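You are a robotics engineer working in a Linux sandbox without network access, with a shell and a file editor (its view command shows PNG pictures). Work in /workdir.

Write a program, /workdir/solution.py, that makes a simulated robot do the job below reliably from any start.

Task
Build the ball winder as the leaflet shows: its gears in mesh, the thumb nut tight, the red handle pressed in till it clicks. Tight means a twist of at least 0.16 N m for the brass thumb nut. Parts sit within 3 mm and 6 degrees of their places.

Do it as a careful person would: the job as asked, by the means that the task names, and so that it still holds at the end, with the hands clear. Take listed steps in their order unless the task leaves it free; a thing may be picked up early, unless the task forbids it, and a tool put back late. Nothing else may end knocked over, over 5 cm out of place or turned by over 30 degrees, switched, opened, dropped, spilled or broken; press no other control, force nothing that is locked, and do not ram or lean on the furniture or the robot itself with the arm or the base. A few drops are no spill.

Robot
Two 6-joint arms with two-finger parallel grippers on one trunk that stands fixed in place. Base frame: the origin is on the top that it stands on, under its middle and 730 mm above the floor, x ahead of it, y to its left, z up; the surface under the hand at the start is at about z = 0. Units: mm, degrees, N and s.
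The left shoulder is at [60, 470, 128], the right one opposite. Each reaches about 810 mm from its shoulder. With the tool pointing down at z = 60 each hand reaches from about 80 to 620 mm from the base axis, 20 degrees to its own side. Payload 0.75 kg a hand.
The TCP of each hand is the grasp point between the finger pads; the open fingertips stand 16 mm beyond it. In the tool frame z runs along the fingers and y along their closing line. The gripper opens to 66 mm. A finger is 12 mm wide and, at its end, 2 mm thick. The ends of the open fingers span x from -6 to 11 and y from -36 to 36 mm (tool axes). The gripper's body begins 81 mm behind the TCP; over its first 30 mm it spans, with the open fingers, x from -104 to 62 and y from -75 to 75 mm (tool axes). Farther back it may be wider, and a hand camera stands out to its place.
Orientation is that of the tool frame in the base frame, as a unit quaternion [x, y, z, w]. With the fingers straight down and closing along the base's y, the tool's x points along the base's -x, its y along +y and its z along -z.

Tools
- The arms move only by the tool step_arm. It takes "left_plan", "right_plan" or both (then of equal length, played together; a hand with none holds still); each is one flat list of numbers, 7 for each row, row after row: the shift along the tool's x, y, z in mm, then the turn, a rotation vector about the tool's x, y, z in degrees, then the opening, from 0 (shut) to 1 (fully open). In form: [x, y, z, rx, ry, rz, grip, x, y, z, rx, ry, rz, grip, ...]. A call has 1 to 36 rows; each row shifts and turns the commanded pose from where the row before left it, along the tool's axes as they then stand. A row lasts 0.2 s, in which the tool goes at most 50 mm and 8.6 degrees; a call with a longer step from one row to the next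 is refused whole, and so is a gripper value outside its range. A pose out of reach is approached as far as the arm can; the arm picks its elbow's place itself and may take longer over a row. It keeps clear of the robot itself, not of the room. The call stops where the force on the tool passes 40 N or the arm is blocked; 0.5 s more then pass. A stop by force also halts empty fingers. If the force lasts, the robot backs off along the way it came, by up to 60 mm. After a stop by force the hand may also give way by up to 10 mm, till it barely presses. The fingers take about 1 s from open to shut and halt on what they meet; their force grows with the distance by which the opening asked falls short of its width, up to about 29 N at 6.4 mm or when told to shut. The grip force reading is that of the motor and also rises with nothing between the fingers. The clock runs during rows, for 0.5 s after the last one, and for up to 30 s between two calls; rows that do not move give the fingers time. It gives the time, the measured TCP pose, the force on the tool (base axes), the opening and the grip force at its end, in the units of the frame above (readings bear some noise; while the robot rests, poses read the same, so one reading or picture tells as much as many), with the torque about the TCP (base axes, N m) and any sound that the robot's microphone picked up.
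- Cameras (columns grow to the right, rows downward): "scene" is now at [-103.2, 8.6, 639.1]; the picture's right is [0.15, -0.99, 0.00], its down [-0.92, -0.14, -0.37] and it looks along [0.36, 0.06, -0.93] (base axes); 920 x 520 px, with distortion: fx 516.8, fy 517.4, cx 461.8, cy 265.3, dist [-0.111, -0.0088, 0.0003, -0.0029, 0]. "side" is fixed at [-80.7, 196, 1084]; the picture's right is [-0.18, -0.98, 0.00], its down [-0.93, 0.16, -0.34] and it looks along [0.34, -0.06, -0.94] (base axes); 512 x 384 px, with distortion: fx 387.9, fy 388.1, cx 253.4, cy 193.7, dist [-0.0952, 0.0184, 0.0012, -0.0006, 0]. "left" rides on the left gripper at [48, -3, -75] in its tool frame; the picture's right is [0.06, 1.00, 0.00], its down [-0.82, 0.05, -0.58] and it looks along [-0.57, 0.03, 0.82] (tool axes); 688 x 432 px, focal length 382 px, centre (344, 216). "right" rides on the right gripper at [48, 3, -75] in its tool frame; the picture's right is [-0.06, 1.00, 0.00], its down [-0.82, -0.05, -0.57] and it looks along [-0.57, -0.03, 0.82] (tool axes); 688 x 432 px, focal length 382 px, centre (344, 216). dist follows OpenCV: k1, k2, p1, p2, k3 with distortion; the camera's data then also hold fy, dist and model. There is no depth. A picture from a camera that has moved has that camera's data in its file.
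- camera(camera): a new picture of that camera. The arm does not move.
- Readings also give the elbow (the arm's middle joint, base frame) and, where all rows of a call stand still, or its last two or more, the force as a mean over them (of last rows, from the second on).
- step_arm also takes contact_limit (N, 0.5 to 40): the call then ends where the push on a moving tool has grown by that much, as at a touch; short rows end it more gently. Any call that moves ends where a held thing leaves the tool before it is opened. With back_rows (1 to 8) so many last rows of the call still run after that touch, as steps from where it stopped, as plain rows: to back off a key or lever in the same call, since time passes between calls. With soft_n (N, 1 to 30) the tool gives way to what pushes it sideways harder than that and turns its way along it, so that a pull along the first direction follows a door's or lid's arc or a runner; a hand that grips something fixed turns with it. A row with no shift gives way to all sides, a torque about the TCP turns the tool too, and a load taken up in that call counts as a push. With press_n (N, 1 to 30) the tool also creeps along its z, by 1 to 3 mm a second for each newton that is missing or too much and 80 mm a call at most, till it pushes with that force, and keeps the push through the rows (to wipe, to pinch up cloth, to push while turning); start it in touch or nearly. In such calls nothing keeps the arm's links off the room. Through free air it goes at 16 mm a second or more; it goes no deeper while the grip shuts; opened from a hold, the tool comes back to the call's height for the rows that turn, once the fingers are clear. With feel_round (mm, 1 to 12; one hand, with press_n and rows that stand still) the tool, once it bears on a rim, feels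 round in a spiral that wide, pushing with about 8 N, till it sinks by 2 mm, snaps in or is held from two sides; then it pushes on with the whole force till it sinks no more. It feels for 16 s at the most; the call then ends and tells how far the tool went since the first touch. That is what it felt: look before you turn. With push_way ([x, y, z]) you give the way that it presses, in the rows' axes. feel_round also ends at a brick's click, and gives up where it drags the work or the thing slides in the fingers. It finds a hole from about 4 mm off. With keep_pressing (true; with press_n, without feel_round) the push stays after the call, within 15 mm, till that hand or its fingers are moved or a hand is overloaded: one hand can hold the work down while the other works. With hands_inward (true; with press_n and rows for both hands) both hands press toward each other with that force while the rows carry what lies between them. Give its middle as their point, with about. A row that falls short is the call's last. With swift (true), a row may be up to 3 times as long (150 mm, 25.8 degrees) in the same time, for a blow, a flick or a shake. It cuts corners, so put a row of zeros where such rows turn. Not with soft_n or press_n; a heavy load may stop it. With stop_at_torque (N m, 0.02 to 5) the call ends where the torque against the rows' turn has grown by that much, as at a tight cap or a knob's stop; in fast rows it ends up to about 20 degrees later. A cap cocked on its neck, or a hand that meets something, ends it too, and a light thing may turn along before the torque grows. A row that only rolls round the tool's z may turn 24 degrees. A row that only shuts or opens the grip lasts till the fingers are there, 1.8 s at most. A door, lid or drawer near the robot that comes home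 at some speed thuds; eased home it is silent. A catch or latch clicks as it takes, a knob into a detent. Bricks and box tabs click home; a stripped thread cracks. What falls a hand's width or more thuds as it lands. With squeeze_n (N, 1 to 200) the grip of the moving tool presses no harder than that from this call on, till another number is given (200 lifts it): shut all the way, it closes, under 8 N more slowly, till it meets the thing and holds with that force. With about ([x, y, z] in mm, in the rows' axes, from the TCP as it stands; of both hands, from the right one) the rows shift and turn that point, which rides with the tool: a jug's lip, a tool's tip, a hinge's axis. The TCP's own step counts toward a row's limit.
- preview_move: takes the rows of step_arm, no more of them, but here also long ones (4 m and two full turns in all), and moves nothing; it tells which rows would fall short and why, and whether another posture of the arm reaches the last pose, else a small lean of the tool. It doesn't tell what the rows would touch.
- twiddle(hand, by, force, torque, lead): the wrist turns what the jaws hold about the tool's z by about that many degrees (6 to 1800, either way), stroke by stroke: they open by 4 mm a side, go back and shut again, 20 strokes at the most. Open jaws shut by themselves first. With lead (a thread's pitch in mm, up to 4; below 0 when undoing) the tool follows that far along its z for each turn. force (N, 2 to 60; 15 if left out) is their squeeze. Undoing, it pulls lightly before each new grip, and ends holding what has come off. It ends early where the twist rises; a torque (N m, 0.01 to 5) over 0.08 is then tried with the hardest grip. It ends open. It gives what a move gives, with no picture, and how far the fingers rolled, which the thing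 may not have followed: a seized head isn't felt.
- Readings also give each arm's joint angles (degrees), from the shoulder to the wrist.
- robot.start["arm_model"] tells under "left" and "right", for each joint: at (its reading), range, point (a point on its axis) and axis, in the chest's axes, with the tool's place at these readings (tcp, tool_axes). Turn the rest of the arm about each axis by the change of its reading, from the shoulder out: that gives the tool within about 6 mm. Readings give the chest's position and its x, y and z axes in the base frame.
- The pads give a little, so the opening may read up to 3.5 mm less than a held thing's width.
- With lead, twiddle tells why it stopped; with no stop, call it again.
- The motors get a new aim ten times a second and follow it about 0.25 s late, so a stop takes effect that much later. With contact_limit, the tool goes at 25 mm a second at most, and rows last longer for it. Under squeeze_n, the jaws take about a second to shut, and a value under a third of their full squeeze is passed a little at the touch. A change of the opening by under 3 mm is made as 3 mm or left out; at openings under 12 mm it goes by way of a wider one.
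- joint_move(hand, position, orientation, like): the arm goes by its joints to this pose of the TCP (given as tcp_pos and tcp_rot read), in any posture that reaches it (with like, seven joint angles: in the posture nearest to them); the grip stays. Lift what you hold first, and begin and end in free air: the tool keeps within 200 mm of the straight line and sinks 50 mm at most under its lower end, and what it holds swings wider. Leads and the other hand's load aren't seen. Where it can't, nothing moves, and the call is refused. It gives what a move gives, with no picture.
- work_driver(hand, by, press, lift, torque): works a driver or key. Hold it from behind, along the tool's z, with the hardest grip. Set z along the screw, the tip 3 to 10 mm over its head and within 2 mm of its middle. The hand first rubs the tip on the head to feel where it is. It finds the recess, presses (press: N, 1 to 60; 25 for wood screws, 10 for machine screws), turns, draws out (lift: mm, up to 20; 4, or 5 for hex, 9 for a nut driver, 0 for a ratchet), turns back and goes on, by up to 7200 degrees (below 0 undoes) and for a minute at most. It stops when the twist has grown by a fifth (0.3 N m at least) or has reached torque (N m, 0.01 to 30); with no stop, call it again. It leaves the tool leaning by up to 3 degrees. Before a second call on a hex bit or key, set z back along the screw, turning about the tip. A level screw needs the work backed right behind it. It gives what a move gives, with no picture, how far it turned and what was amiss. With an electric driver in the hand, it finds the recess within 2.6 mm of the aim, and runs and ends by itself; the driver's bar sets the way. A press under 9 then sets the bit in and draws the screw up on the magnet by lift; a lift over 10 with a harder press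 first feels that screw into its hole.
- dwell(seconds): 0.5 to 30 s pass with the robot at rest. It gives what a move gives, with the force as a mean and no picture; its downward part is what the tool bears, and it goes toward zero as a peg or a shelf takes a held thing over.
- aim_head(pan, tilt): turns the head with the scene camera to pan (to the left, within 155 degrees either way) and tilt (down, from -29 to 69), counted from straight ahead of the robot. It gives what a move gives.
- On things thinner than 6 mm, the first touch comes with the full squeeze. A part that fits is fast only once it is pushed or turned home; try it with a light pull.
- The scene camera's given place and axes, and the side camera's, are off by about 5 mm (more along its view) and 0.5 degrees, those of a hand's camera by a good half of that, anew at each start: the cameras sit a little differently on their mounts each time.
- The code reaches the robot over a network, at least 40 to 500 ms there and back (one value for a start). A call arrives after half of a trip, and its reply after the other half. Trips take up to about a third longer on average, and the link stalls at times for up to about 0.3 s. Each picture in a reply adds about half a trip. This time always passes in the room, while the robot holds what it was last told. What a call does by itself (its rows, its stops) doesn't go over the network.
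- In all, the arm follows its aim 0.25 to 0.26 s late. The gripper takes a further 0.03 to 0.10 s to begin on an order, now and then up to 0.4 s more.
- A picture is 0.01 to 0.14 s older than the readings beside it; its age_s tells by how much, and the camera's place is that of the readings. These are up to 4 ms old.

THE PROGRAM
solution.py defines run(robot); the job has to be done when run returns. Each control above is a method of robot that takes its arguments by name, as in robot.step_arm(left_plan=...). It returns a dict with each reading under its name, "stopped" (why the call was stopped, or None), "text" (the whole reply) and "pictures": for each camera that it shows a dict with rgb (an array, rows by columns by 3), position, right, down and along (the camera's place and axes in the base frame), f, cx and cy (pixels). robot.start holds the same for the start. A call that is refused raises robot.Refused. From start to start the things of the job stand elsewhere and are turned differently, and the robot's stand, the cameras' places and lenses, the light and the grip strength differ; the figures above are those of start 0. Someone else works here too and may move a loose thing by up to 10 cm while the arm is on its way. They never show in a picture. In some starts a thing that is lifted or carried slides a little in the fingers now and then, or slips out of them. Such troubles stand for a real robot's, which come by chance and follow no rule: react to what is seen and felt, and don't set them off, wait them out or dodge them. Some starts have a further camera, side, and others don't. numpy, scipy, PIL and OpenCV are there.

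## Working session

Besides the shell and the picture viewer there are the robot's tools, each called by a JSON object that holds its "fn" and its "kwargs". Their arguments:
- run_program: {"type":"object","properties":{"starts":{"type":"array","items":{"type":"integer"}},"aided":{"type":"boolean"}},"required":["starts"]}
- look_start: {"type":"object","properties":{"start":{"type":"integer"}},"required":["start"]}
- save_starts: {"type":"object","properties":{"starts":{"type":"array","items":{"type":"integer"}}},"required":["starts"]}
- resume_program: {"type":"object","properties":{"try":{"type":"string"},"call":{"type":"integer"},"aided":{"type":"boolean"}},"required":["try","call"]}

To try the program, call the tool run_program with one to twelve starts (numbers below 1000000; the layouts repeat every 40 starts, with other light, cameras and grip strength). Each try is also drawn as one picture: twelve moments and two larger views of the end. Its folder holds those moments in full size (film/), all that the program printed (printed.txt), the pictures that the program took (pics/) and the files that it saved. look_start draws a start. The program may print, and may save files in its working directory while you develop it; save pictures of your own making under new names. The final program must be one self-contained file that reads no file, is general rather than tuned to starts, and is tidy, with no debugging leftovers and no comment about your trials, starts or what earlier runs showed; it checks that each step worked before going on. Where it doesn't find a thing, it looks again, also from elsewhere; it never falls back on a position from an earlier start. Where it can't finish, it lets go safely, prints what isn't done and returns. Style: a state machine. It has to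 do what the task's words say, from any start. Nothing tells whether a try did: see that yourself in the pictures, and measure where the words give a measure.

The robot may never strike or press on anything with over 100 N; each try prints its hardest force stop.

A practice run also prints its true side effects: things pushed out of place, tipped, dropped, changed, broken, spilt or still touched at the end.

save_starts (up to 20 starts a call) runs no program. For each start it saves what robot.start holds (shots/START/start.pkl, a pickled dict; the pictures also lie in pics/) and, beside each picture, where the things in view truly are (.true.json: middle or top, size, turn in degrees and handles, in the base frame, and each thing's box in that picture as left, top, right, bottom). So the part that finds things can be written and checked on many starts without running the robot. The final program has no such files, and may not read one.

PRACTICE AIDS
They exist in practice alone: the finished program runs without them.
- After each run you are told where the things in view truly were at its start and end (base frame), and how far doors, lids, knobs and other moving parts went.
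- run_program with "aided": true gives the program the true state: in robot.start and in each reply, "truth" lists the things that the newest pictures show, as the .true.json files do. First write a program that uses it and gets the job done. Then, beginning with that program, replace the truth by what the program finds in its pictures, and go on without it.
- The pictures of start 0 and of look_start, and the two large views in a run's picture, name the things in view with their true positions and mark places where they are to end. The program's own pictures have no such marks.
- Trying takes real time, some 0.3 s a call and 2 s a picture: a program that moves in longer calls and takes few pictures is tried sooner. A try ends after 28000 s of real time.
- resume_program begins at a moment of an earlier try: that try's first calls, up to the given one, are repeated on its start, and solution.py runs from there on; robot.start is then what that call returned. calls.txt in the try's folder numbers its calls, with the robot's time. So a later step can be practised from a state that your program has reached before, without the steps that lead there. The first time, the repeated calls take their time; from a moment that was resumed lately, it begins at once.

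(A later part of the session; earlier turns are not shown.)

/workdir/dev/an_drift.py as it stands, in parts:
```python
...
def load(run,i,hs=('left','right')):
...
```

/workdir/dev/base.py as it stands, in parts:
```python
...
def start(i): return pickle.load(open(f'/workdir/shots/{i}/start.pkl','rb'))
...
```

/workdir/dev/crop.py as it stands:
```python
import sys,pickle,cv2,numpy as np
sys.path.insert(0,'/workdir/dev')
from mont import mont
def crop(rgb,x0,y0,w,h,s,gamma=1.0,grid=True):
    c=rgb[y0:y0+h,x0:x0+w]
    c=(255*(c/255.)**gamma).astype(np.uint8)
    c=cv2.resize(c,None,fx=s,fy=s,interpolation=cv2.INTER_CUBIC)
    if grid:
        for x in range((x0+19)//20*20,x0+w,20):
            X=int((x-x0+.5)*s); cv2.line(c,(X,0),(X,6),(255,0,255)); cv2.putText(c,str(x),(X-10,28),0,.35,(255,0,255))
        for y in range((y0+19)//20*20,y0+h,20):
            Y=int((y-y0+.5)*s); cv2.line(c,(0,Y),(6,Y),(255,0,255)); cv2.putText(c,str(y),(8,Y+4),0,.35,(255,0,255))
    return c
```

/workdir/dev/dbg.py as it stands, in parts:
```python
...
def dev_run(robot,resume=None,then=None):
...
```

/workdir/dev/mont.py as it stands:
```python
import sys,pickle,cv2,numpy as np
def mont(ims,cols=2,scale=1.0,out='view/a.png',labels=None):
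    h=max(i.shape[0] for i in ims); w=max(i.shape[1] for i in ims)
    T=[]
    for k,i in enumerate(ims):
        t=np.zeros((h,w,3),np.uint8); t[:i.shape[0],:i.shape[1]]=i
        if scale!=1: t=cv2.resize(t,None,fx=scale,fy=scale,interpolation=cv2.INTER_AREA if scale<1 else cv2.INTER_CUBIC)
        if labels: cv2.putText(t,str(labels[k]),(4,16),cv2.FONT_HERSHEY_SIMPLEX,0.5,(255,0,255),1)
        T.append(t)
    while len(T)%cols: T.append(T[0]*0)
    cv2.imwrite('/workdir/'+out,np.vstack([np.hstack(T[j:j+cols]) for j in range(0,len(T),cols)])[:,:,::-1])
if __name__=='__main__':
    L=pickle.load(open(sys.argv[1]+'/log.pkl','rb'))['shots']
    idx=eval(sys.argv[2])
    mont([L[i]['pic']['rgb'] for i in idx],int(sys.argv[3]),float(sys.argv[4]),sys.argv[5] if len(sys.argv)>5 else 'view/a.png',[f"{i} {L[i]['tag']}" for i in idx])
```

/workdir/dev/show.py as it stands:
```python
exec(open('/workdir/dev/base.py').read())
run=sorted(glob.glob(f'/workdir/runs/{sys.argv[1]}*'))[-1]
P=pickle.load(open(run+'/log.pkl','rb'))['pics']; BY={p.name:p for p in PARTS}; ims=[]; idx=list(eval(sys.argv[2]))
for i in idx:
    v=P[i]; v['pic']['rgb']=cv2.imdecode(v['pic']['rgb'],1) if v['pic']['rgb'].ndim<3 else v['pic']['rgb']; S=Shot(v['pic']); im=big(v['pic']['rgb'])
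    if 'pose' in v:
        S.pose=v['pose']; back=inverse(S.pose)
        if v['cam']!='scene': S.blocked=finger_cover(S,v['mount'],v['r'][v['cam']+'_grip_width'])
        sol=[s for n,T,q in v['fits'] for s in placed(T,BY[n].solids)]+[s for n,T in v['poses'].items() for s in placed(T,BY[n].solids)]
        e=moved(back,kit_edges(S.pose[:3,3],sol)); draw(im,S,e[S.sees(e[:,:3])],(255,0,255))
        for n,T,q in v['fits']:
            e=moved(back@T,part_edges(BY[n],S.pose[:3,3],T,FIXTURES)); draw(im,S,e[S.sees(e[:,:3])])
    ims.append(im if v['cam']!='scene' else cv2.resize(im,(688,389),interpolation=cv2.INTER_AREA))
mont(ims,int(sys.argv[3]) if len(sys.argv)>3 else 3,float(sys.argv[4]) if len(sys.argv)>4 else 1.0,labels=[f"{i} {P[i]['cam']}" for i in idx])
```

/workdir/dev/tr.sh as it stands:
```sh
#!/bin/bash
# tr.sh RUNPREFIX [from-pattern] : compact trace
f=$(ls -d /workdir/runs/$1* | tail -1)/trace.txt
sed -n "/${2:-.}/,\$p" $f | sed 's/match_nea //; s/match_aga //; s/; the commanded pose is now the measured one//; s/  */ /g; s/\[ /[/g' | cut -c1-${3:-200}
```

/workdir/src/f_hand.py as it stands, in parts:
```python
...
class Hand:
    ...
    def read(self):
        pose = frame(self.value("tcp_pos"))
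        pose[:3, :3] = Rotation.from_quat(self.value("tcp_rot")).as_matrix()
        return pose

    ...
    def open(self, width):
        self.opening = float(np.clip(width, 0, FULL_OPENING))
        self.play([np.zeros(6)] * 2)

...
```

```bash
cd /workdir && cat > solution.py <<'EOF'
exec(open('/workdir/dev/base.py').read()); exec(open('/workdir/dev/dbg.py').read())
def run(robot): dev_run(robot)
EOF
python - <<'EOF'
exec(open('/workdir/dev/base.py').read())
print('ok', [n for n in vars(Job) if not n.startswith('_')])
EOF
```

```text
ok ['part', 'hand', 'height', 'run', 'find_winder', 'survey', 'locate', 'search', 'choose', 'calibrate', 'inspect', 'approach', 'take', 'close', 'check_load', 'route', 'hand_over', 'set_down', 'let_go', 'fitting', 'tool_at', 'align', 'follow_hole', 'enter', 'lower', 'screw', 'regrip', 'tighten', 'press', 'release', 'verify', 'recover', 'give_up', 'finish']
```

{"fn": "run_program", "kwargs": {"starts": [0,1,2,3]}}

```text
start 0: the program ran to its end; ended at 1583 s after 461 calls; force stops 1, the hardest at 44 N; side effects: none; picture: runs/015_start0/film.png
truly, at the start (base frame, mm): small gear middle [258.0, -145.0, 20.0], turned 78.0 degrees; yarn spindle middle [124.0, 282.0, 67.0], turned 71.0 degrees; crank wheel middle [150.0, -205.0, 24.0], turned -90.0 degrees; yarn guide middle [250.0, 270.0, 63.0], turned -90.0 degrees; brass thumb nut middle [234.0, -64.0, 16.0], turned -77.0 degrees; crank handle middle [203.0, 212.0, 17.0], turned 112.0 degrees; ball winder leaflet middle [460.0, 300.0, 133.0], turned -90.0 degrees; red jumper middle [466.0, -107.0, 24.0], its own corners (two of the hem, then the upper outer ends) [[479.0, -11.0, 5.0], [554.0, -193.0, 3.0], [491.0, -150.0, 8.0], [411.0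, -112.0, 3.0]], the middle of its top edge [532.0, -83.0, 1.0], 20% lying open
truly, at the end (base frame, mm): small gear middle [144.0, 28.0, 50.0], turned 104.0 degrees; yarn spindle middle [144.0, 70.0, 96.0], turned 83.0 degrees; crank wheel middle [144.0, -49.0, 54.0], turned -113.0 degrees; yarn guide middle [263.0, -16.0, 16.0], turned -45.0 degrees; brass thumb nut middle [144.0, -50.0, 77.0], turned -14.0 degrees; crank handle middle [130.0, -83.0, 76.0], turned 83.0 degrees; ball winder leaflet middle [460.0, 300.0, 133.0], turned -90.0 degrees
Setback: the spindle is not in its seat.
Setback: the thumb nut is not in its seat.
Setback: the yarn guide does not go in.
Setback: the yarn guide does not show in the fingers.
Setback: the yarn guide is not in its seat.
Setback: the yarn guide is not where it was.
Setback: there is no way to grasp the yarn guide.
Setback: the yarn guide is not where it was.
Setback: there is no way to grasp the yarn guide.
Setback: there is no way to grasp the yarn guide.
Setback: there is no way to grasp the yarn guide.
Setback: there is no way to grasp the yarn guide.
Not done: yarn guide

start 1: the program ran to its end; ended at 355 s after 96 calls; force stops 0; side effects: none; picture: runs/015_start1/film.png
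truly, at the start (base frame, mm): small gear middle [304.0, 139.0, 20.0], turned 75.0 degrees; yarn spindle middle [95.0, 272.0, 67.0], turned 62.0 degrees; crank wheel middle [268.0, -224.0, 24.0], turned -1.0 degrees; yarn guide middle [250.0, 270.0, 63.0], turned -90.0 degrees; brass thumb nut middle [101.0, -180.0, 16.0], turned 133.0 degrees; crank handle middle [243.0, -42.0, 17.0], turned -115.0 degrees; winder project board middle [190.0, 20.0, 14.0], turned -90.0 degrees; ball winder base middle [145.0, 25.0, 49.0], turned -90.0 degrees; red jumper middle [466.0, -107.0, 24.0], its own corners (two of the hem, then the upper outer ends) [[479.0, -11.0, 5.0], [554.0, -193.0, 3.0], [491.0, -150.0, 8.0], [411.0, -113.0, 3.0]], the middle of its top edge [532.0, -83.0, 1.0], 20% lying open; ball winder leaflet middle [482.0, 289.0, 133.0], turned -86.0 degrees
truly, at the end (base frame, mm): small gear middle [304.0, 139.0, 20.0], turned 75.0 degrees; yarn spindle middle [138.0, 222.0, 62.0], turned 54.0 degrees; crank wheel middle [268.0, -224.0, 24.0], turned -1.0 degrees; yarn guide middle [250.0, 270.0, 63.0], turned -90.0 degrees; brass thumb nut middle [101.0, -180.0, 16.0], turned 133.0 degrees; crank handle middle [241.0, -42.0, 17.0], turned 177.0 degrees; ball winder leaflet middle [482.0, 289.0, 133.0], turned -86.0 degrees
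Setback: the left arm cannot reach there.
Setback: the left arm cannot reach there.
Setback: the left arm cannot reach there.
Setback: the left arm cannot reach there.
Setback: the left arm cannot reach there.
Setback: the left arm cannot reach there.
Setback: the left arm cannot reach there.
Setback: the left arm cannot reach there.
Setback: the left arm cannot reach there.
Setback: the left arm cannot reach there.
Not done: small gear, spindle, crank wheel, thumb nut, handle, yarn guide

start 2: the program ran to its end; ended at 243 s after 96 calls; force stops 0; side effects: none; picture: runs/015_start2/film.png
truly, at the start (base frame, mm): small gear middle [292.0, 200.0, 20.0], turned -24.0 degrees; yarn spindle middle [79.0, 249.0, 67.0], turned -134.0 degrees; crank wheel middle [259.0, -220.0, 24.0], turned -2.0 degrees; yarn guide middle [250.0, 270.0, 63.0], turned -90.0 degrees; brass thumb nut middle [254.0, 58.0, 16.0], turned -114.0 degrees; crank handle middle [305.0, -58.0, 15.0], turned -3.0 degrees; ball winder leaflet middle [464.0, 241.0, 133.0], turned -85.0 degrees; red jumper middle [466.0, -107.0, 24.0], its own corners (two of the hem, then the upper outer ends) [[479.0, -11.0, 5.0], [554.0, -193.0, 3.0], [491.0, -150.0, 8.0], [411.0, -112.0, 3.0]], the middle of its top edge [532.0, -83.0, 1.0], 20% lying open; winder project board middle [190.0, 20.0, 14.0], turned -90.0 degrees; ball winder base middle [145.0, 25.0, 49.0], turned -90.0 degrees
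truly, at the end (base frame, mm): small gear middle [292.0, 200.0, 20.0], turned -24.0 degrees; yarn spindle middle [79.0, 249.0, 67.0], turned -134.0 degrees; crank wheel middle [259.0, -220.0, 24.0], turned -2.0 degrees; yarn guide middle [250.0, 270.0, 63.0], turned -90.0 degrees; brass thumb nut middle [254.0, 58.0, 16.0], turned -114.0 degrees; crank handle middle [305.0, -58.0, 15.0], turned -3.0 degrees; ball winder leaflet middle [464.0, 241.0, 133.0], turned -85.0 degrees
Setback: the left arm cannot reach there.
Setback: the left arm cannot reach there.
Setback: the left arm cannot reach there.
Setback: the left arm cannot reach there.
Setback: the left arm cannot reach there.
Setback: the left arm cannot reach there.
Setback: the left arm cannot reach there.
Setback: the left arm cannot reach there.
Setback: the left arm cannot reach there.
Setback: the left arm cannot reach there.
Not done: small gear, spindle, crank wheel, thumb nut, handle, yarn guide

start 3: the program ran to its end; ended at 189 s after 96 calls; force stops 0; side effects: none; picture: runs/015_start3/film.png
truly, at the start (base frame, mm): small gear middle [279.0, 64.0, 20.0], turned 100.0 degrees; yarn spindle middle [123.0, 243.0, 67.0], turned -112.0 degrees; crank wheel middle [217.0, -206.0, 24.0], turned 115.0 degrees; yarn guide middle [250.0, 270.0, 63.0], turned -90.0 degrees; brass thumb nut middle [282.0, -63.0, 16.0], turned 162.0 degrees; crank handle middle [185.0, 330.0, 13.0], turned 136.0 degrees; ball winder leaflet middle [490.0, 241.0, 133.0], turned -78.0 degrees; winder project board middle [190.0, 20.0, 14.0], turned -90.0 degrees; ball winder base middle [145.0, 25.0, 49.0], turned -90.0 degrees; red jumper middle [466.0, -107.0, 24.0], its own corners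 (two of the hem, then the upper outer ends) [[479.0, -11.0, 5.0], [554.0, -193.0, 3.0], [491.0, -150.0, 8.0], [411.0, -112.0, 3.0]], the middle of its top edge [532.0, -83.0, 1.0], 20% lying open
truly, at the end (base frame, mm): small gear middle [279.0, 64.0, 20.0], turned 100.0 degrees; yarn spindle middle [123.0, 243.0, 67.0], turned -112.0 degrees; crank wheel middle [217.0, -206.0, 24.0], turned 115.0 degrees; yarn guide middle [250.0, 270.0, 63.0], turned -90.0 degrees; brass thumb nut middle [282.0, -63.0, 16.0], turned 162.0 degrees; crank handle middle [185.0, 330.0, 13.0], turned 136.0 degrees; ball winder leaflet middle [490.0, 241.0, 133.0], turned -78.0 degrees
Setback: the left arm cannot reach there.
Setback: the left arm cannot reach there.
Setback: the left arm cannot reach there.
Setback: the left arm cannot reach there.
Setback: the left arm cannot reach there.
Setback: the left arm cannot reach there.
Setback: the left arm cannot reach there.
Setback: the left arm cannot reach there.
Setback: the left arm cannot reach there.
Setback: the left arm cannot reach there.
Not done: small gear, spindle, crank wheel, thumb nut, handle, yarn guide
```

```bash
cd /workdir; dev/tr.sh 015_start1 . 200 | head -40; echo; dev/tr.sh 015_start0 . 150 | grep -v "find_part\|^ *$" | sed -n 1,135p
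```

```text
== find_winder [2] t=0.0 real=1 small gear 
== survey [6] t=11.5 real=10 small gear 
 [7] pic 3 overview True
 find_part small gear q0.68 [159.5 114. 8.8] tilt 0.0 yaw -2.6
 find_part spindle q0.77 [-49.2 247.8 8.6] tilt 0.1 yaw 0.1
 find_part crank wheel q0.70 [123. -249.2 8.8] tilt 0.1 yaw -1.4
 find_part thumb nut q0.89 [-44. -205.2 9. ] tilt 0.0 yaw 0.0
 find_part handle q0.94 [83.9 -99.9 14.2] tilt 84.8 yaw -20.7
 find_part yarn guide q1.00 [105.4 244.9 11.2] tilt 0.5 yaw -1.2
== choose [7] t=11.5 real=14 small gear 
 [10] pic 5 l d=9.8/2.2 at [-14.5 66.2 162.8] w 66.1
 [12] pic 6 l d=1.1/2.4 at [-2.2 30.8 165.7] w 66.1
 SETBACK the left arm cannot reach there
== recover [12] t=24.3 real=26 small gear left
== survey [14] t=28.3 real=28 small gear left
 [16] pic 7 overview True
 find_part small gear q0.68 [159.5 114. 8.8] tilt 0.0 yaw -2.6
 find_part spindle q0.59 [21.6 164.1 21.7] tilt 49.0 yaw 9.4
 find_part crank wheel q0.69 [123.1 -249.3 8.7] tilt 0.0 yaw -1.4
 find_part thumb nut q0.89 [-43.9 -205.2 9. ] tilt 0.0 yaw 0.0
 find_part handle q0.94 [83.5 -99.5 13.4] tilt 83.7 yaw -20.6
 find_part yarn guide q0.98 [105.4 244.9 11. ] tilt 0.5 yaw -1.1
== choose [16] t=32.6 real=50 small gear left
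 [19] pic 9 l d=0.1/0.1 at [-8.2 73. 166.9] w 66.1
 [21] pic 10 l d=0.2/0.1 at [-0.4 29.3 162.4] w 66.1
 SETBACK the left arm cannot reach there
== recover [21] t=61.1 real=69 small gear left
== survey [23] t=65.1 real=71 small gear left
 [25] pic 11 overview True
 find_part small gear q0.68 [159.4 114. 8.8] tilt 0.0 yaw -2.6
 find_part spindle q0.59 [21.7 164.2 21.5] tilt 48.9 yaw 9.4
 find_part crank wheel q0.69 [123.1 -249.2 8.8] tilt 0.0 yaw -1.4
 find_part thumb nut q0.89 [-43.9 -205.2 9. ] tilt 0.0 yaw 0.0
 find_part handle q0.95 [82.8 -99.4 14.6] tilt 85.4 yaw -20.8
 find_part yarn guide q0.98 [105.4 244.9 11.1] tilt 0.5 yaw -1.1
== choose [25] t=69.4 real=93 small gear left
 [28] pic 13 l d=0.1/0.0 at [-8. 72.4 162.8] w 66.1
 [30] pic 14 l d=0.2/0.0 at [-2.1 30.8 166.2] w 66.1
 SETBACK the left arm cannot reach there
== recover [30] t=96.8 real=111 small gear left

== find_winder [2] t=0.0 real=1 small gear 
== survey [6] t=8.2 real=8 small gear 
 [7] pic 3 overview True
== choose [7] t=8.2 real=15 small gear 
 [10] pic 5 r d=5.3/4.8 at [-5.1 -70.7 163.1] w 66.0
 [12] pic 6 r d=1.5/1.3 at [-0.8 -28.6 163.1] w 66.0
 [14] pic 7 r d=2.2/0.3 at [1. 1.6 163.1] w 66.0
== approach [14] t=30.7 real=32 small gear right
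 [16] pic 8 r d=0.7/0.2 at [115.7 -170.8 94.7] w 42.1
 small gear q0.81 [112.9 -170. 8.8] tilt 0.1 yaw 0.8
 [18] settle 1x True [0.7 -0.2 0.7]
 [19] pic 9 r d=0.1/0.1 at [113.8 -169. 60.1] w 42.1
 small gear q0.76 [112.9 -169.9 8.7] tilt 0.1 yaw 0.7
== take [19] t=38.9 real=39 small gear right
 [22] settle 1x True [-1.1 0.3 -0.7]
 [25] pic 10 r d=0.1/0.0 at [112.4 -168.2 65.7] w 19.8
 small gear q0.63 [111. -170.9 34. ] tilt 0.7 yaw 2.5
== route [25] t=46.1 real=48 small gear right
== align [25] t=46.1 real=48 small gear right
 [27] pic 11 r d=0.4/0.1 at [-0.8 4.2 107.6] w 19.8
 small gear q0.65 [-1.3 1.6 75.3] tilt 0.2 yaw 20.2
 [29] pic 12 r d=0.3/0.1 at [1. 5.1 97.7] w 19.8
 small gear q0.65 [0.8 2.6 65.4] tilt 0.3 yaw 19.9
 [35] settle 6x False [0.8 -0.3 0.1]
== enter [35] t=59.4 real=67 small gear right
 [36] glide to [0. 2.7 53.8] miss [-0.3 -0.2 0.9] [0.5 -0.1 -0.3] F [1.7, 4.5, 3.6]
 [37] pic 13 r d=0.2/0.0 at [0.2 4.7 87.1] w 19.8
 small gear q0.64 [-0.1 2.6 54.8] tilt 0.5 yaw 19.8
== lower [37] t=61.1 real=71 small gear right
 [38] glide to [0. 2.7 44.5] miss [0. -0.3 1.4] [-0.2 0. 0.2] F [-0.8, -2.0, 3.2]
 [39] glide to [0. 2.7 37.9] miss [0.5 0.1 0.3] [-0.3 -0.1 0.2] F [-0.9, -0.2, 3.8]
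 [40] pic 14 r d=0.1/0.1 at [0.6 5.4 70.5] w 19.8
 small gear q0.57 [0.3 2.8 38.2] tilt 0.2 yaw 20.2
== release [40] t=64.1 real=78 small gear right
== verify [42] t=67.7 real=81 small gear right
 [43] pic 15 r d=0.0/0.1 at [0.2 6.4 114.2] w 39.8
 small gear q0.77 [-0.2 2.7 37.7] tilt 0.3 yaw 24.8
== survey [43] t=67.7 real=82 spindle right
 [45] pic 16 overview True
== choose [45] t=72.9 real=91 spindle right
 [48] pic 18 l d=11.6/3.0 at [-3.6 83.2 161.7] w 66.0
 [50] pic 19 l d=1.2/2.7 at [0.7 33. 163.3] w 66.0
 [53] pic 20 l d=2.4/0.9 at [-1. -1.8 166.9] w 66.0
== approach [53] t=99.3 real=111 spindle left
 [55] pic 21 l d=1.2/0.1 at [-23.1 255.4 174.5] w 60.0
 spindle q0.79 [-20.8 256.5 9.2] tilt 0.1 yaw 0.0
 [57] settle 1x True [1.4 0.6 1.2]
 [58] pic 22 l d=0.1/0.2 at [-20.2 256.1 138. ] w 60.0
 spindle q0.79 [-20.8 256.3 9.4] tilt 0.2 yaw 0.0
== take [58] t=111.0 real=121 spindle left
 [61] settle 1x True [-0.5 -0. 0.2]
 [64] pic 23 l d=0.1/0.1 at [-21. 255.6 144.6] w 36.6
 spindle q0.77 [-22. 259.5 36.7] tilt 0.9 yaw 0.2
== route [64] t=118.3 real=129 spindle left
== align [64] t=118.3 real=129 spindle left
 [66] pic 24 l d=0.2/0.1 at [1.2 42.9 214.1] w 36.6
 spindle q0.72 [0.5 45.8 106.2] tilt 0.4 yaw -0.3
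 [68] pic 25 l d=0.1/0.0 at [0.8 41.8 201.5] w 36.6
 spindle q0.69 [0.3 44.4 93.7] tilt 0.2 yaw -0.2
 [71] settle 3x True [-0.2 -0.2 -0.6]
== enter [71] t=128.1 real=141 spindle left
 [72] glide to [0. 45. 83.8] miss [0.2 -0.6 0.9] [0. -0.1 -0.2] F [0.5, -2.5, 5.4]
 [73] pic 26 l d=0.1/0.0 at [0.6 42.1 192.6] w 36.6
 spindle q0.72 [0.1 44.7 84.7] tilt 0.3 yaw -0.3
== lower [73] t=129.8 real=144 spindle left
 [74] glide to [0. 45. 44.5] miss [0.5 -1.1 6. ] [-0.5 -0.1 0.2] F [-0.9, -5.6, 19.4]
 [75] glide to [0. 45. 44.5] miss [0.7 -2.2 5.9] [-0.9 -0.1 0. ] F [-0.8, -3.9, 24.8]
 [76] glide to [0. 45. 44.3] miss [0.7 -2.1 5.8] [-0.9 -0.1 -0.5] F [1.4, -7.7, 31.8]
 [77] glide to [0. 45. 44.1] miss [0.9 -2.1 5.9] [-0.9 -0.2 0.8] F [-2.1, 7.2, 25.9]
 [78] glide to [0. 45. 44.1] miss [1.9 -1.4 5.6] [-0.9 -0.2 -0.9] F [-1.5, 4.3, 31.9]
 [79] glide to [0. 45. 43.7] miss [0.6 -1. 5.9] [-0.7 -0.1 1.3] F [-0.3, 5.8, 39.0]
 [80] glide to [0. 45. 43.5] miss [0.6 1.3 -6.3] [0.7 -0. -1.2] F [0.7, 5.5, 33.6]
 [81] pic 27 l d=0.5/0.1 at [1.6 43.1 144.7] w 32.9
 spindle q0.33 [-0.3 45.8 37.9] tilt 0.3 yaw 18.8
== release [81] t=141.3 real=168 spindle left
== verify [83] t=144.7 real=171 spindle left
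 [84] pic 28 l d=0.1/0.1 at [-0.8 44.3 155.7] w 52.9
 spindle q0.61 [0.4 44. 50.8] tilt 1.2 yaw 18.9
 SETBACK the spindle is not in its seat
== recover [84] t=144.7 real=172 spindle left
== survey [86] t=148.0 real=174 spindle left
 [88] pic 29 overview True
== choose [88] t=152.1 real=179 spindle left
== approach [88] t=152.1 real=179 spindle left
 [90] pic 30 l d=0.2/0.0 at [5.4 47. 207.8] w 60.0
 spindle q0.65 [0.2 44.2 50.8] tilt 1.2 yaw -2.2
 [91] settle 0x True [-1.2 -0.7 0.9]
 [92] pic 31 l d=0.2/0.0 at [0.3 43.7 180. ] w 60.0
 spindle q0.70 [-0. 44.3 50.8] tilt 1.1 yaw -2.4
== take [92] t=159.7 real=185 spindle left
 [96] settle 2x True [-0.2 -0.3 1.2]
== lower [97] t=166.5 real=191 spindle left
 [98] glide to [-0. 45. 44.5] miss [-0.1 -1.1 6.5] [-0.8 -0. -0.1] F [-2.2, 13.3, 1.5]
 [99] glide to [-0. 45. 45.] miss [-0. -1.4 5.7] [-0.8 -0. -0. ] F [-1.8, 13.2, 10.9]
 [100] glide to [-0. 45. 44.7] miss [0.3 -0.4 -5.1] [0.4 0.1 -0.4] F [-0.4, -0.3, 14.9]
 [101] glide to [-0. 45. 36.5] miss [0.3 -1. 3. ] [-0.4 -0.2 0.1] F [2.8, -9.4, 10.6]
 [102] pic 32 l d=0.2/0.0 at [0.4 42.6 146.5] w 35.6
 spindle q0.71 [-0.1 45. 39.5] tilt 0.1 yaw 0.6
== release [102] t=171.1 real=202 spindle left
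== verify [104] t=174.5 real=205 spindle left
 [105] pic 33 l d=0.1/0.0 at [-0.7 42.7 179.4] w 55.7
 spindle q0.74 [0. 44.8 39.6] tilt 0.2 yaw 0.6
== survey [105] t=174.5 real=206 crank wheel left
 [107] pic 34 overview True
== choose [107] t=179.5 real=210 crank wheel left
== approach [107] t=179.5 real=211 crank wheel right
 [109] pic 35 r d=1.0/0.1 at [4.9 -226.1 95.4] w 47.6
 crank wheel q0.79 [5. -229.3 8.9] tilt 0.1 yaw 5.9
 [110] settle 0x True [0.6 0.7 0.6]
 [111] pic 36 r d=0.4/0.1 at [5.2 -227.4 61.2] w 47.6
 crank wheel q0.72 [5. -229.1 9.2] tilt 0.1 yaw 6.0
== take [111] t=186.4 real=217 crank wheel right
 [113] settle 0x True [0.1 0.8 -1.1]
 [116] pic 37 r d=0.1/0.0 at [4.5 -228. 67.7] w 27.1
 crank wheel q0.65 [4.3 -228.7 36.4] tilt 0.2 yaw 5.7
== route [116] t=192.6 real=224 crank wheel right
== align [116] t=192.6 real=224 crank wheel right
 [118] pic 38 r d=0.1/0.1 at [-0.2 -73.9 130.9] w 27.1
 crank wheel q0.76 [-1. -74.6 99.6] tilt 0.5 yaw -17.3
 [120] pic 39 r d=0.2/0.1 at [1.2 -73.9 120.5] w 27.1
 crank wheel q0.73 [0.6 -74.5 89.1] tilt 0.0 yaw -17.2
 [120] settle 0x True [-0.5 -0.3 -2.8]
== enter [120] t=198.7 real=233 crank wheel right
 [121] glide to [-0. -74.6 76.3] miss [-1.1 -1.2 -0.1] [-0.2 -0.3 -0.2] F [0.9, 0.2, 3.1]
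 [122] pic 40 r d=0.3/0.1 at [-0.7 -74.8 107.6] w 27.1
 crank wheel q0.71 [-1. -75.4 76.1] tilt 0.3 yaw -17.8
== lower [122] t=201.0 real=236 crank wheel right
 [123] glide to [0. -74.6 44.5] miss [-0.4 -0.1 0.4] [0. 0. -0.3] F [-0.7, 2.1, 2.9]
 [124] glide to [0. -74.6 36.9] miss [0.2 -0.2 1.7] [-0.1 -0.3 0.5] F [-0.2, 0.1, 9.7]
 [125] pic 41 r d=0.7/0.1 at [0.5 -73.8 70.5] w 27.1
 crank wheel q0.66 [-0.2 -74.7 39.6] tilt 0.3 yaw -17.1
== release [125] t=204.8 real=244 crank wheel right
== verify [127] t=208.4 real=247 crank wheel right
 [128] pic 42 r d=0.2/0.1 at [-0.9 -72.6 111.1] w 47.1
 crank wheel q0.69 [-0.1 -74.8 39.3] tilt 0.3 yaw -17.2
```

```bash
cd /workdir && dev/tr.sh 015_start0 "== survey .128" 130 | grep -v "find_part\|^ *$\|settle\|heard.*XX" | awk '/== screw/{s=1} /== tighten/{s=0} !(s && /pic|roll -/)' | sed -n 1,150p | cut -c1-125 | grep -v "== route\|== release\|overview"
```

```text
== survey [128] t=208.4 real=248 thumb nut right
== choose [130] t=213.2 real=252 thumb nut right
== approach [130] t=213.2 real=252 thumb nut right
 [132] pic 44 r d=0.4/0.2 at [88.3 -87.5 78.1] w 47.1
 thumb nut q0.67 [89. -88.8 8.9] tilt 0.0 yaw 0.0
 [134] pic 45 r d=0.3/0.1 at [88.8 -89.4 50.7] w 47.1
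 thumb nut q0.75 [88.6 -88.4 9.3] tilt 0.0 yaw -0.0
== take [134] t=219.8 real=258 thumb nut right
 [139] pic 46 r d=0.1/0.0 at [88.1 -89.7 56.8] w 26.0
 thumb nut q0.78 [89.1 -89.7 39.2] tilt 0.9 yaw -0.1
== align [139] t=226.5 real=266 thumb nut right
 [141] pic 47 r d=0.1/0.1 at [-2.2 -76.5 116. ] w 26.0
 thumb nut q0.75 [-2. -75.9 98.8] tilt 0.2 yaw 60.1
 [143] pic 48 r d=0.1/0.0 at [1.9 -75.1 108.8] w 26.0
 thumb nut q0.79 [2.2 -74.2 91.3] tilt 0.8 yaw 60.0
== enter [147] t=237.8 real=279 thumb nut right
 [148] glide to [-0. -74.6 76. ] miss [-0.6 -0.3 1.7] [0. -0.3 -0. ] F [1.2, 0.8, 5.4]
 [149] pic 49 r d=0.1/0.0 at [-0.9 -75.6 95.3] w 26.0
 thumb nut q0.95 [-0.5 -75.1 78. ] tilt 0.3 yaw 60.0
== screw [149] t=239.5 real=283 thumb nut right
 [150] roll 150 Tz 0.08 j6 159.0 F [-0.6, -2.5, 1.4]
 thumb nut q0.69 [0.2 -75.5 75.4] tilt 0.7 yaw 60.0
 [157] roll 210 Tz 0.04 j6 159.0 F [0.6, 2.7, 1.0]
 thumb nut q0.54 [-0.1 -75.2 74.8] tilt 0.7 yaw 60.0
 [164] roll 210 Tz 0.07 j6 159.0 F [-0.3, -7.1, 2.2]
 thumb nut q0.65 [-0.2 -75.4 74.3] tilt 0.7 yaw 60.0
 [170] roll 210 Tz 0.11 j6 159.0 F [2.0, 6.9, 0.3]
 thumb nut q0.58 [-0.4 -74.6 73.7] tilt 0.7 yaw 60.0
 [177] roll 210 Tz 0.05 j6 160.0 F [-1.2, -7.9, 0.0]
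 thumb nut q0.63 [-0.6 -74.7 73.2] tilt 0.6 yaw 60.0
 [184] roll 200 Tz -0.01 j6 150.0 F [1.5, 3.4, -2.6]
 thumb nut q0.43 [-1.1 -74.6 71.2] tilt 0.6 yaw 60.0
 [191] roll 200 Tz 0.11 j6 151.0 F [-0.4, -6.6, 0.7]
 thumb nut q0.31 [-1.1 -73.6 70.3] tilt 0.8 yaw 60.0
 [198] roll 200 Tz 0.0 j6 152.0 F [0.6, -1.2, -4.4]
 thumb nut q0.68 [-0.5 -74.6 72.3] tilt 1.0 yaw 60.0
 [203] roll 200 Tz 0.05 j6 152.0 F [1.7, 4.7, 0.5]
 thumb nut q0.70 [-0.5 -74.3 71.7] tilt 0.5 yaw 60.0
 [208] roll 200 Tz 0.07 j6 151.0 F [-1.3, -1.2, -2.2]
 thumb nut q0.55 [0.1 -74.3 72. ] tilt 0.2 yaw 60.0
 [215 t=390.9] step_arm {'stop_at_torque': 0.12} stopped in row 21 (right hand): the torque grew by the amount asked
 [215] roll 200 Tz -0.18 j6 102.0 F [-0.6, 0.3, -0.6]
 thumb nut q0.64 [-0.1 -73.9 71.4] tilt 0.4 yaw 60.0
== tighten [219] t=396.3 real=521 thumb nut right
 [220] roll 5 Tz 0.27 j6 -45.0 F [0.1, 1.3, -0.4]
 [221] roll 5 Tz 0.34 j6 -40.0 F [-0.4, -0.5, 0.2]
== verify [223] t=402.5 real=530 thumb nut right
 [224] pic 61 r d=0.3/0.2 at [0.8 -74.1 131.8] w 45.3
 thumb nut q0.56 [1.2 -77.3 78.7] tilt 0.8 yaw 51.5
 SETBACK the thumb nut is not in its seat
== recover [224] t=402.5 real=531 thumb nut right
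== survey [226] t=405.8 real=533 thumb nut right
== choose [228] t=412.4 real=538 thumb nut right
== approach [228] t=412.4 real=539 thumb nut right
 [230] pic 63 r d=0.3/0.0 at [-4.2 -78.1 142.5] w 46.2
 thumb nut q0.46 [-0.2 -72.6 67.4] tilt 0.2 yaw 0.0
 [232] pic 64 r d=0.2/0.0 at [-2.3 -75.3 113.6] w 46.2
 thumb nut q0.78 [-1.2 -74.4 71.7] tilt 0.4 yaw 0.1
== take [232] t=419.4 real=545 thumb nut right
== screw [235] t=424.0 real=548 thumb nut right
 [236 t=425.4] step_arm {'stop_at_torque': 0.12} stopped in row 3 (right hand): the torque grew by the amount asked
 [236] roll 150 Tz -0.33 j6 18.0 F [-0.1, 0.3, 0.9]
 thumb nut q0.72 [-0.2 -74.1 71.3] tilt 0.6 yaw 0.1
== tighten [240] t=430.4 real=557 thumb nut right
 [241] roll 5 Tz 0.16 j6 -50.0 F [-0.5, -1.9, 0.2]
 [242] roll 5 Tz 0.1 j6 -44.0 F [0.1, -2.7, -0.8]
 [243] roll 5 Tz 0.25 j6 -40.0 F [-0.1, -2.0, -0.2]
 [244] roll 5 Tz 0.36 j6 -35.0 F [0.1, -2.1, 0.6]
== verify [246] t=439.4 real=572 thumb nut right
 [247] pic 66 r d=0.4/0.2 at [1.2 -75.6 134.1] w 45.3
 thumb nut q0.47 [-0.3 -74.9 72.6] tilt 0.4 yaw -18.6
 [249] pic 67 r d=0.5/0.1 at [-0.3 -107.3 150. ] w 45.3
 crank wheel q0.69 [-0.3 -74.3 38.8] tilt 0.4 yaw 6.6
 find_cran crank wheel q0.42 [-0.3 -74.3 38.8] tilt 0.4 yaw -113.4
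== survey [249] t=442.1 real=575 handle right
== choose [251] t=447.7 real=580 handle right
== approach [251] t=447.7 real=581 handle left
 [253] pic 69 l d=1.2/0.5 at [49.1 182.8 74.7] w 31.7
 handle q0.76 [86.8 206.8 15.4] tilt 86.1 yaw -47.2
 [255] pic 70 l d=0.0/0.1 at [57. 184.9 51. ] w 31.7
 handle q0.76 [86.3 206.4 15. ] tilt 84.7 yaw -45.1
== take [255] t=457.6 real=590 handle left
 [260] pic 71 l d=0.1/0.0 at [57.2 187.7 56.7] w 11.0
 handle q0.73 [83.3 206.5 42.2] tilt 84.7 yaw -45.3
== hand_over [260] t=464.6 real=598 handle left
 [262] pic 72 l d=1.9/0.2 at [79.3 -38.2 180.8] w 11.0
 handle q0.71 [86.5 -35.2 146.3] tilt 30.7 yaw 16.8
 [265] pic 73 r d=0.9/0.3 at [42.8 -70. 241.2] w 45.3
 handle q0.78 [84.1 -36.1 149.5] tilt 32.5 yaw 16.4
 [267] pic 74 r d=0.3/0.1 at [49.3 -64.7 223. ] w 45.3
 handle q0.76 [84.6 -36.1 148.6] tilt 32.6 yaw 16.3
 [276] pic 75 r d=0.2/0.1 at [58.4 -57.5 205.2] w 17.2
 handle q0.83 [85.2 -35.6 147.5] tilt 32.6 yaw 16.3
== align [276] t=492.9 real=632 handle right
 [278] pic 76 r d=0.7/0.1 at [-12.8 -106.7 137.5] w 17.2
 handle q0.79 [-12.7 -109.2 69.2] tilt 1.0 yaw 39.6
 crank wheel q0.65 [-0.3 -73.5 39.7] tilt 0.7 yaw -113.5
 find_cran crank wheel q0.00 [-0.3 -73.5 39.7] tilt 0.7 yaw -113.5
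 [280] pic 77 r d=0.4/0.1 at [-14.6 -106.1 123.9] w 17.2
 handle q0.81 [-14.8 -107.4 55.1] tilt 0.3 yaw 40.1
 crank wheel q0.66 [-0.4 -73.9 40.1] tilt 0.8 yaw -113.4
 find_cran crank wheel q0.00 [-0.4 -73.9 40.1] tilt 0.8 yaw -113.4
== enter [280] t=498.5 real=639 handle right
 [281] glide to [-15.1 -107.8 44.5] miss [-0.6 -0.3 0.5] [0.1 0.3 0.1] F [-1.0, 2.3, 4.6]
 [282] pic 78 r d=0.2/0.0 at [-15. -107. 113.9] w 17.2
 handle q0.86 [-15.7 -108.1 45. ] tilt 0.3 yaw 40.1
== press [282] t=500.7 real=644 handle right
 [283] glide to [-15.1 -107.8 39.7] miss [0. 0.1 3.2] [0.1 -0.2 0.1] F [1.0, 3.2, 11.0]
 [284] push (8, 8) {'push_way': [0.014170987404580013, 0.004139831887264554, 0.9998910165152622]} tcp [-14.9 -106.4 111.6] ti
 [285] pic 79 r d=0.1/0.0 at [-14.8 -106.4 111.6] w 17.2
 handle q0.84 [-14.8 -107.1 42.8] tilt 0.5 yaw 40.1
 [286] push (14, 8) {'push_way': [0.017353642657965032, 0.0036541600926229944, 0.9998427367343911]} tcp [-14.8 -105.3 111.1] 
 [287] pic 80 r d=0.1/0.0 at [-14.8 -105.3 111.1] w 17.2
 handle q0.84 [-14.9 -107.2 42.2] tilt 0.9 yaw 40.0
 [288 t=510.0] step_arm {'press_n': 20, 'push_way': [0.022893670008088934, 0.0031478983554485604, 0.9997329496468066]} heard:
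 [288] push (20, 8) {'push_way': [0.022893670008088934, 0.0031478983554485604, 0.9997329496468066]} tcp [-15. -105.7 109.2] t
 [289] pic 81 r d=0.1/0.0 at [-14.9 -105.7 109.3] w 17.2
 handle q0.82 [-14.9 -107. 41.3] tilt 0.4 yaw 40.0
== verify [291] t=513.5 real=673 handle right
 [292] pic 82 r d=0.1/0.0 at [-16.8 -107.9 140.8] w 37.3
 handle q0.84 [-14.8 -107.3 42.1] tilt 0.1 yaw 40.0
== survey [292] t=513.5 real=674 yarn guide right
== choose [294] t=518.3 real=678 yarn guide right
== approach [294] t=518.3 real=678 yarn guide left
 [296] pic 84 l d=0.4/0.1 at [107. 247. 153.3] w 32.9
 yarn guide q0.76 [104.4 245. 12.3] tilt 0.1 yaw 1.0
 [298] pic 85 l d=0.2/0.1 at [106. 243.4 96.1] w 32.9
 yarn guide q0.72 [104. 245.2 12.2] tilt 0.3 yaw 0.1
== take [298] t=523.4 real=682 yarn guide left
 [303] pic 86 l d=0.1/0.0 at [103.6 245.4 101.4] w 12.7
 yarn guide q0.46 [107.1 245.9 40.7] tilt 11.4 yaw 1.0
== align [303] t=529.3 real=689 yarn guide left
 [306] pic 87 l LOOSE d=0.0/0.0 at [-6.5 119.3 115.5] w 12.7
 yarn guide q0.37 [1.8 119.2 54.9] tilt 0.6 yaw -179.4
 [308] pic 88 l LOOSE d=0.0/0.0 at [-8. 119.7 104.1] w 12.7
 yarn guide q0.40 [0.6 120.6 43.5] tilt 0.4 yaw -178.6
== enter [309] t=542.9 real=705 yarn guide left
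 [310] glide to [0. 120. 31.] miss [0.4 -2.2 6.6] [-1.1 -0.1 -0. ] F [-2.5, -3.1, 21.8]
 [311] glide to [0. 120. 34.6] miss [-0.1 -1. 2.8] [-0.5 -0.1 -0.1] F [-2.9, 12.3, 12.0]
```

View /workdir/runs/015_start1/film.png

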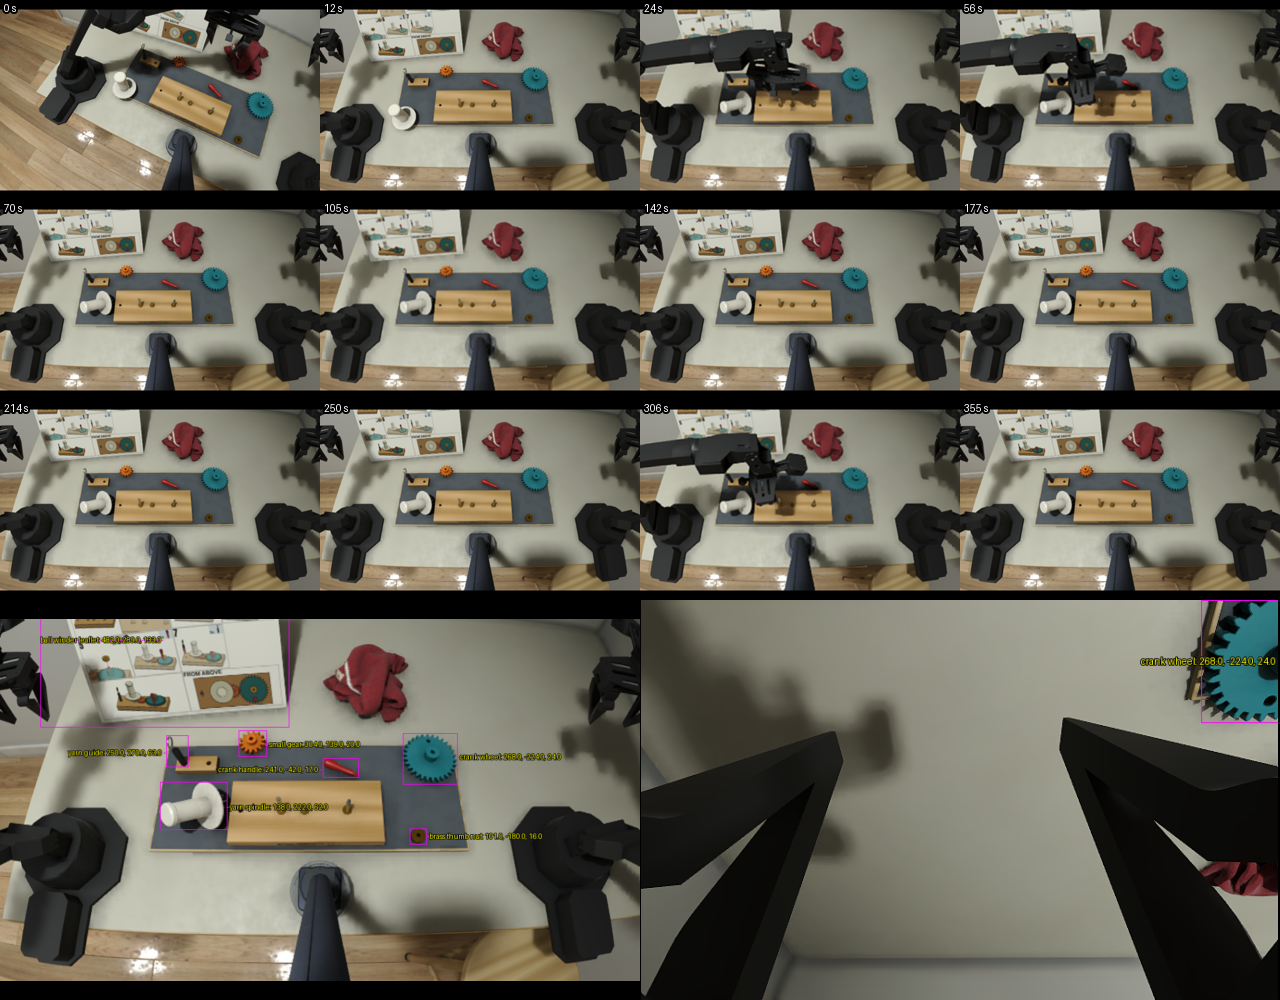

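```bash
cd /workdir && python dev/show.py 015_start0 "[85,86,87,88,89,61]" 3 0.85; python - <<'EOF'
exec(open('/workdir/dev/base.py').read())
L=pickle.load(open('/workdir/runs/015_start1/log.pkl','rb'))['log']
for n,k,r,c in L[:9]:
    if n!='step_arm': continue
    for s in ('left','right'):
        if s+'_plan' in k: print(c,s,len(k[s+'_plan'])//7,r['t'],r[s+'_tcp_pos'],r[s+'_force'],r.get('heard'),r[s+'_joint angles'])
print(start(1)['left_tcp_pos'], start(1)['arm_model']['left']['point'][0])
EOF
dev/tr.sh 015_start0 "== enter .309" 130 | grep -v "find_part\|^ *$\|settle" | sed -n 1,32p
```

```text
3 left 22 6.1 [218.9, 452.6, 237.0] [7.4, -2.7, 3.6] None [5.0, -38.1, 0.0, 121.2, 1.0, 96.9, 5.3]
4 right 14 9.9 [219.8, -451.1, 238.0] [8.1, 3.1, 5.4] None [6.5, -37.6, 0.0, 120.8, 0.2, 97.2, 6.4]
8 left 19 18.9 [134.8, 99.8, 165.3] [-1.8, 12.0, -4.5] None [79.4, 4.4, 0.0, 96.6, -1.6, 78.8, -0.6]
11 left 17 24.3 [146.9, 63.9, 168.8] [-2.5, 8.4, -2.9] None [77.2, 10.7, 0.0, 87.6, 1.6, 80.6, 68.3]
13 left 2 26.5 [146.9, 63.9, 168.8] [-2.8, 9.0, -1.2] None [77.2, 10.7, 0.0, 87.6, 1.6, 80.6, 68.3]
14 left 5 28.3 [147.5, 64.5, 208.5] [-1.1, -0.9, -6.8] None [77.0, 10.2, 0.0, 80.7, 1.6, 88.2, 68.3]
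15 left 17 32.6 [224.6, 452.6, 242.2] [-3.5, -1.2, -7.2] None [2.9, -36.5, 0.0, 119.4, 2.6, 97.7, 3.6]
17 left 19 55.8 [140.8, 106.5, 169.6] [-2.7, 11.3, -4.2] None [77.4, 4.0, 0.0, 96.3, 0.0, 80.6, -1.9]
[290.2, 13.9, 227.3] [60.0, 470.0, -48.0]
== enter [309] t=542.9 real=705 yarn guide left
 [310] glide to [0. 120. 31.] miss [0.4 -2.2 6.6] [-1.1 -0.1 -0. ] F [-2.5, -3.1, 21.8]
 [311] glide to [0. 120. 34.6] miss [-0.1 -1. 2.8] [-0.5 -0.1 -0.1] F [-2.9, 12.3, 12.0]
 [312] glide to [0. 120. 34.4] miss [-0.4 -1. 2.9] [-0.3 0. 0. ] F [-2.4, 12.2, 16.0]
 [313] glide to [0. 120. 34.3] miss [0.1 -1.2 2.8] [-0.5 -0.1 0.4] F [-4.2, 6.7, 26.3]
 [314] pic 89 l LOOSE d=0.0/0.0 at [-8.5 118.9 97.8] w 12.7
 yarn guide q0.51 [11. 118.6 34.8] tilt 14.0 yaw -176.7
 [315 t=552.2] step_arm {'press_n': 6, 'feel_round': 4} the left tool went since the first touch: [-0.8, 1.0, -6.7] / stopped in r
 [315] push (6,) {'feel_round': 4} tcp [-9.3 120. 91. ] tilt 11.7 F [-0.1, -0.7, 0.7] T [0.11, 0.04, 0.1]
 [316] pic 90 l LOOSE d=0.0/0.0 at [-9.3 120. 91. ] w 12.7
 yarn guide q0.52 [4.4 120.9 27.9] tilt 13.8 yaw -174.6
 SETBACK the yarn guide does not go in
== recover [316] t=552.2 real=724 yarn guide left
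 [318] pic 91 l LOOSE d=0.0/0.0 at [-10.4 119.3 119.8] w 12.4
 yarn guide q0.55 [-1.4 120.2 54.1] tilt 4.0 yaw -174.7
== route [318] t=554.3 real=727 yarn guide left
== align [318] t=554.3 real=727 yarn guide left
 [320] pic 92 l LOOSE d=0.0/0.0 at [-4.4 120.3 122.4] w 12.4
 yarn guide q0.50 [1.2 119.2 56.6] tilt 1.1 yaw 179.6
 [322] pic 93 l LOOSE d=0.0/0.0 at [-4.2 120.9 110.5] w 12.4
 yarn guide q0.52 [6.7 118.4 45.9] tilt 11.8 yaw -179.3
== enter [325] t=562.0 real=736 yarn guide left
 [326] glide to [0. 120. 31.] miss [-0.5 -0.1 3.3] [-0.4 -0. 0.2] F [0.2, -2.4, 5.3]
 [327] glide to [0. 120. 31.3] miss [0.2 0.4 1.3] [-0.1 0.1 -0.3] F [-4.9, 11.2, 3.1]
 [328] pic 94 l LOOSE d=0.0/0.0 at [2.6 120.3 98.1] w 12.4
 yarn guide q0.50 [-0.4 120.5 33.2] tilt 1.0 yaw 179.7
== press [328] t=565.0 real=740 yarn guide left
 [329] glide to [0. 120. 21.] miss [10.4 -2.6 9.1] [-1.1 -1.4 0.2] F [8.4, 1.4, 25.2]
 [330] push (8, 8) {'push_way': [0.03705988567469955, -0.024634136272828983, 0.9990093714294527]} tcp [9.4 120.1 94.2] tilt 2.3 F 
 [331] pic 95 l LOOSE d=0.0/0.0 at [9.4 120.1 94.2] w 12.4
 yarn guide q0.44 [-2.3 121.1 27.7] tilt 10.4 yaw 175.3
 [332] push (14, 8) {'push_way': [0.037988171906153695, -0.014492618115874186, 0.9991730895172146]} tcp [9.1 119.6 94.1] tilt 2.4 
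```

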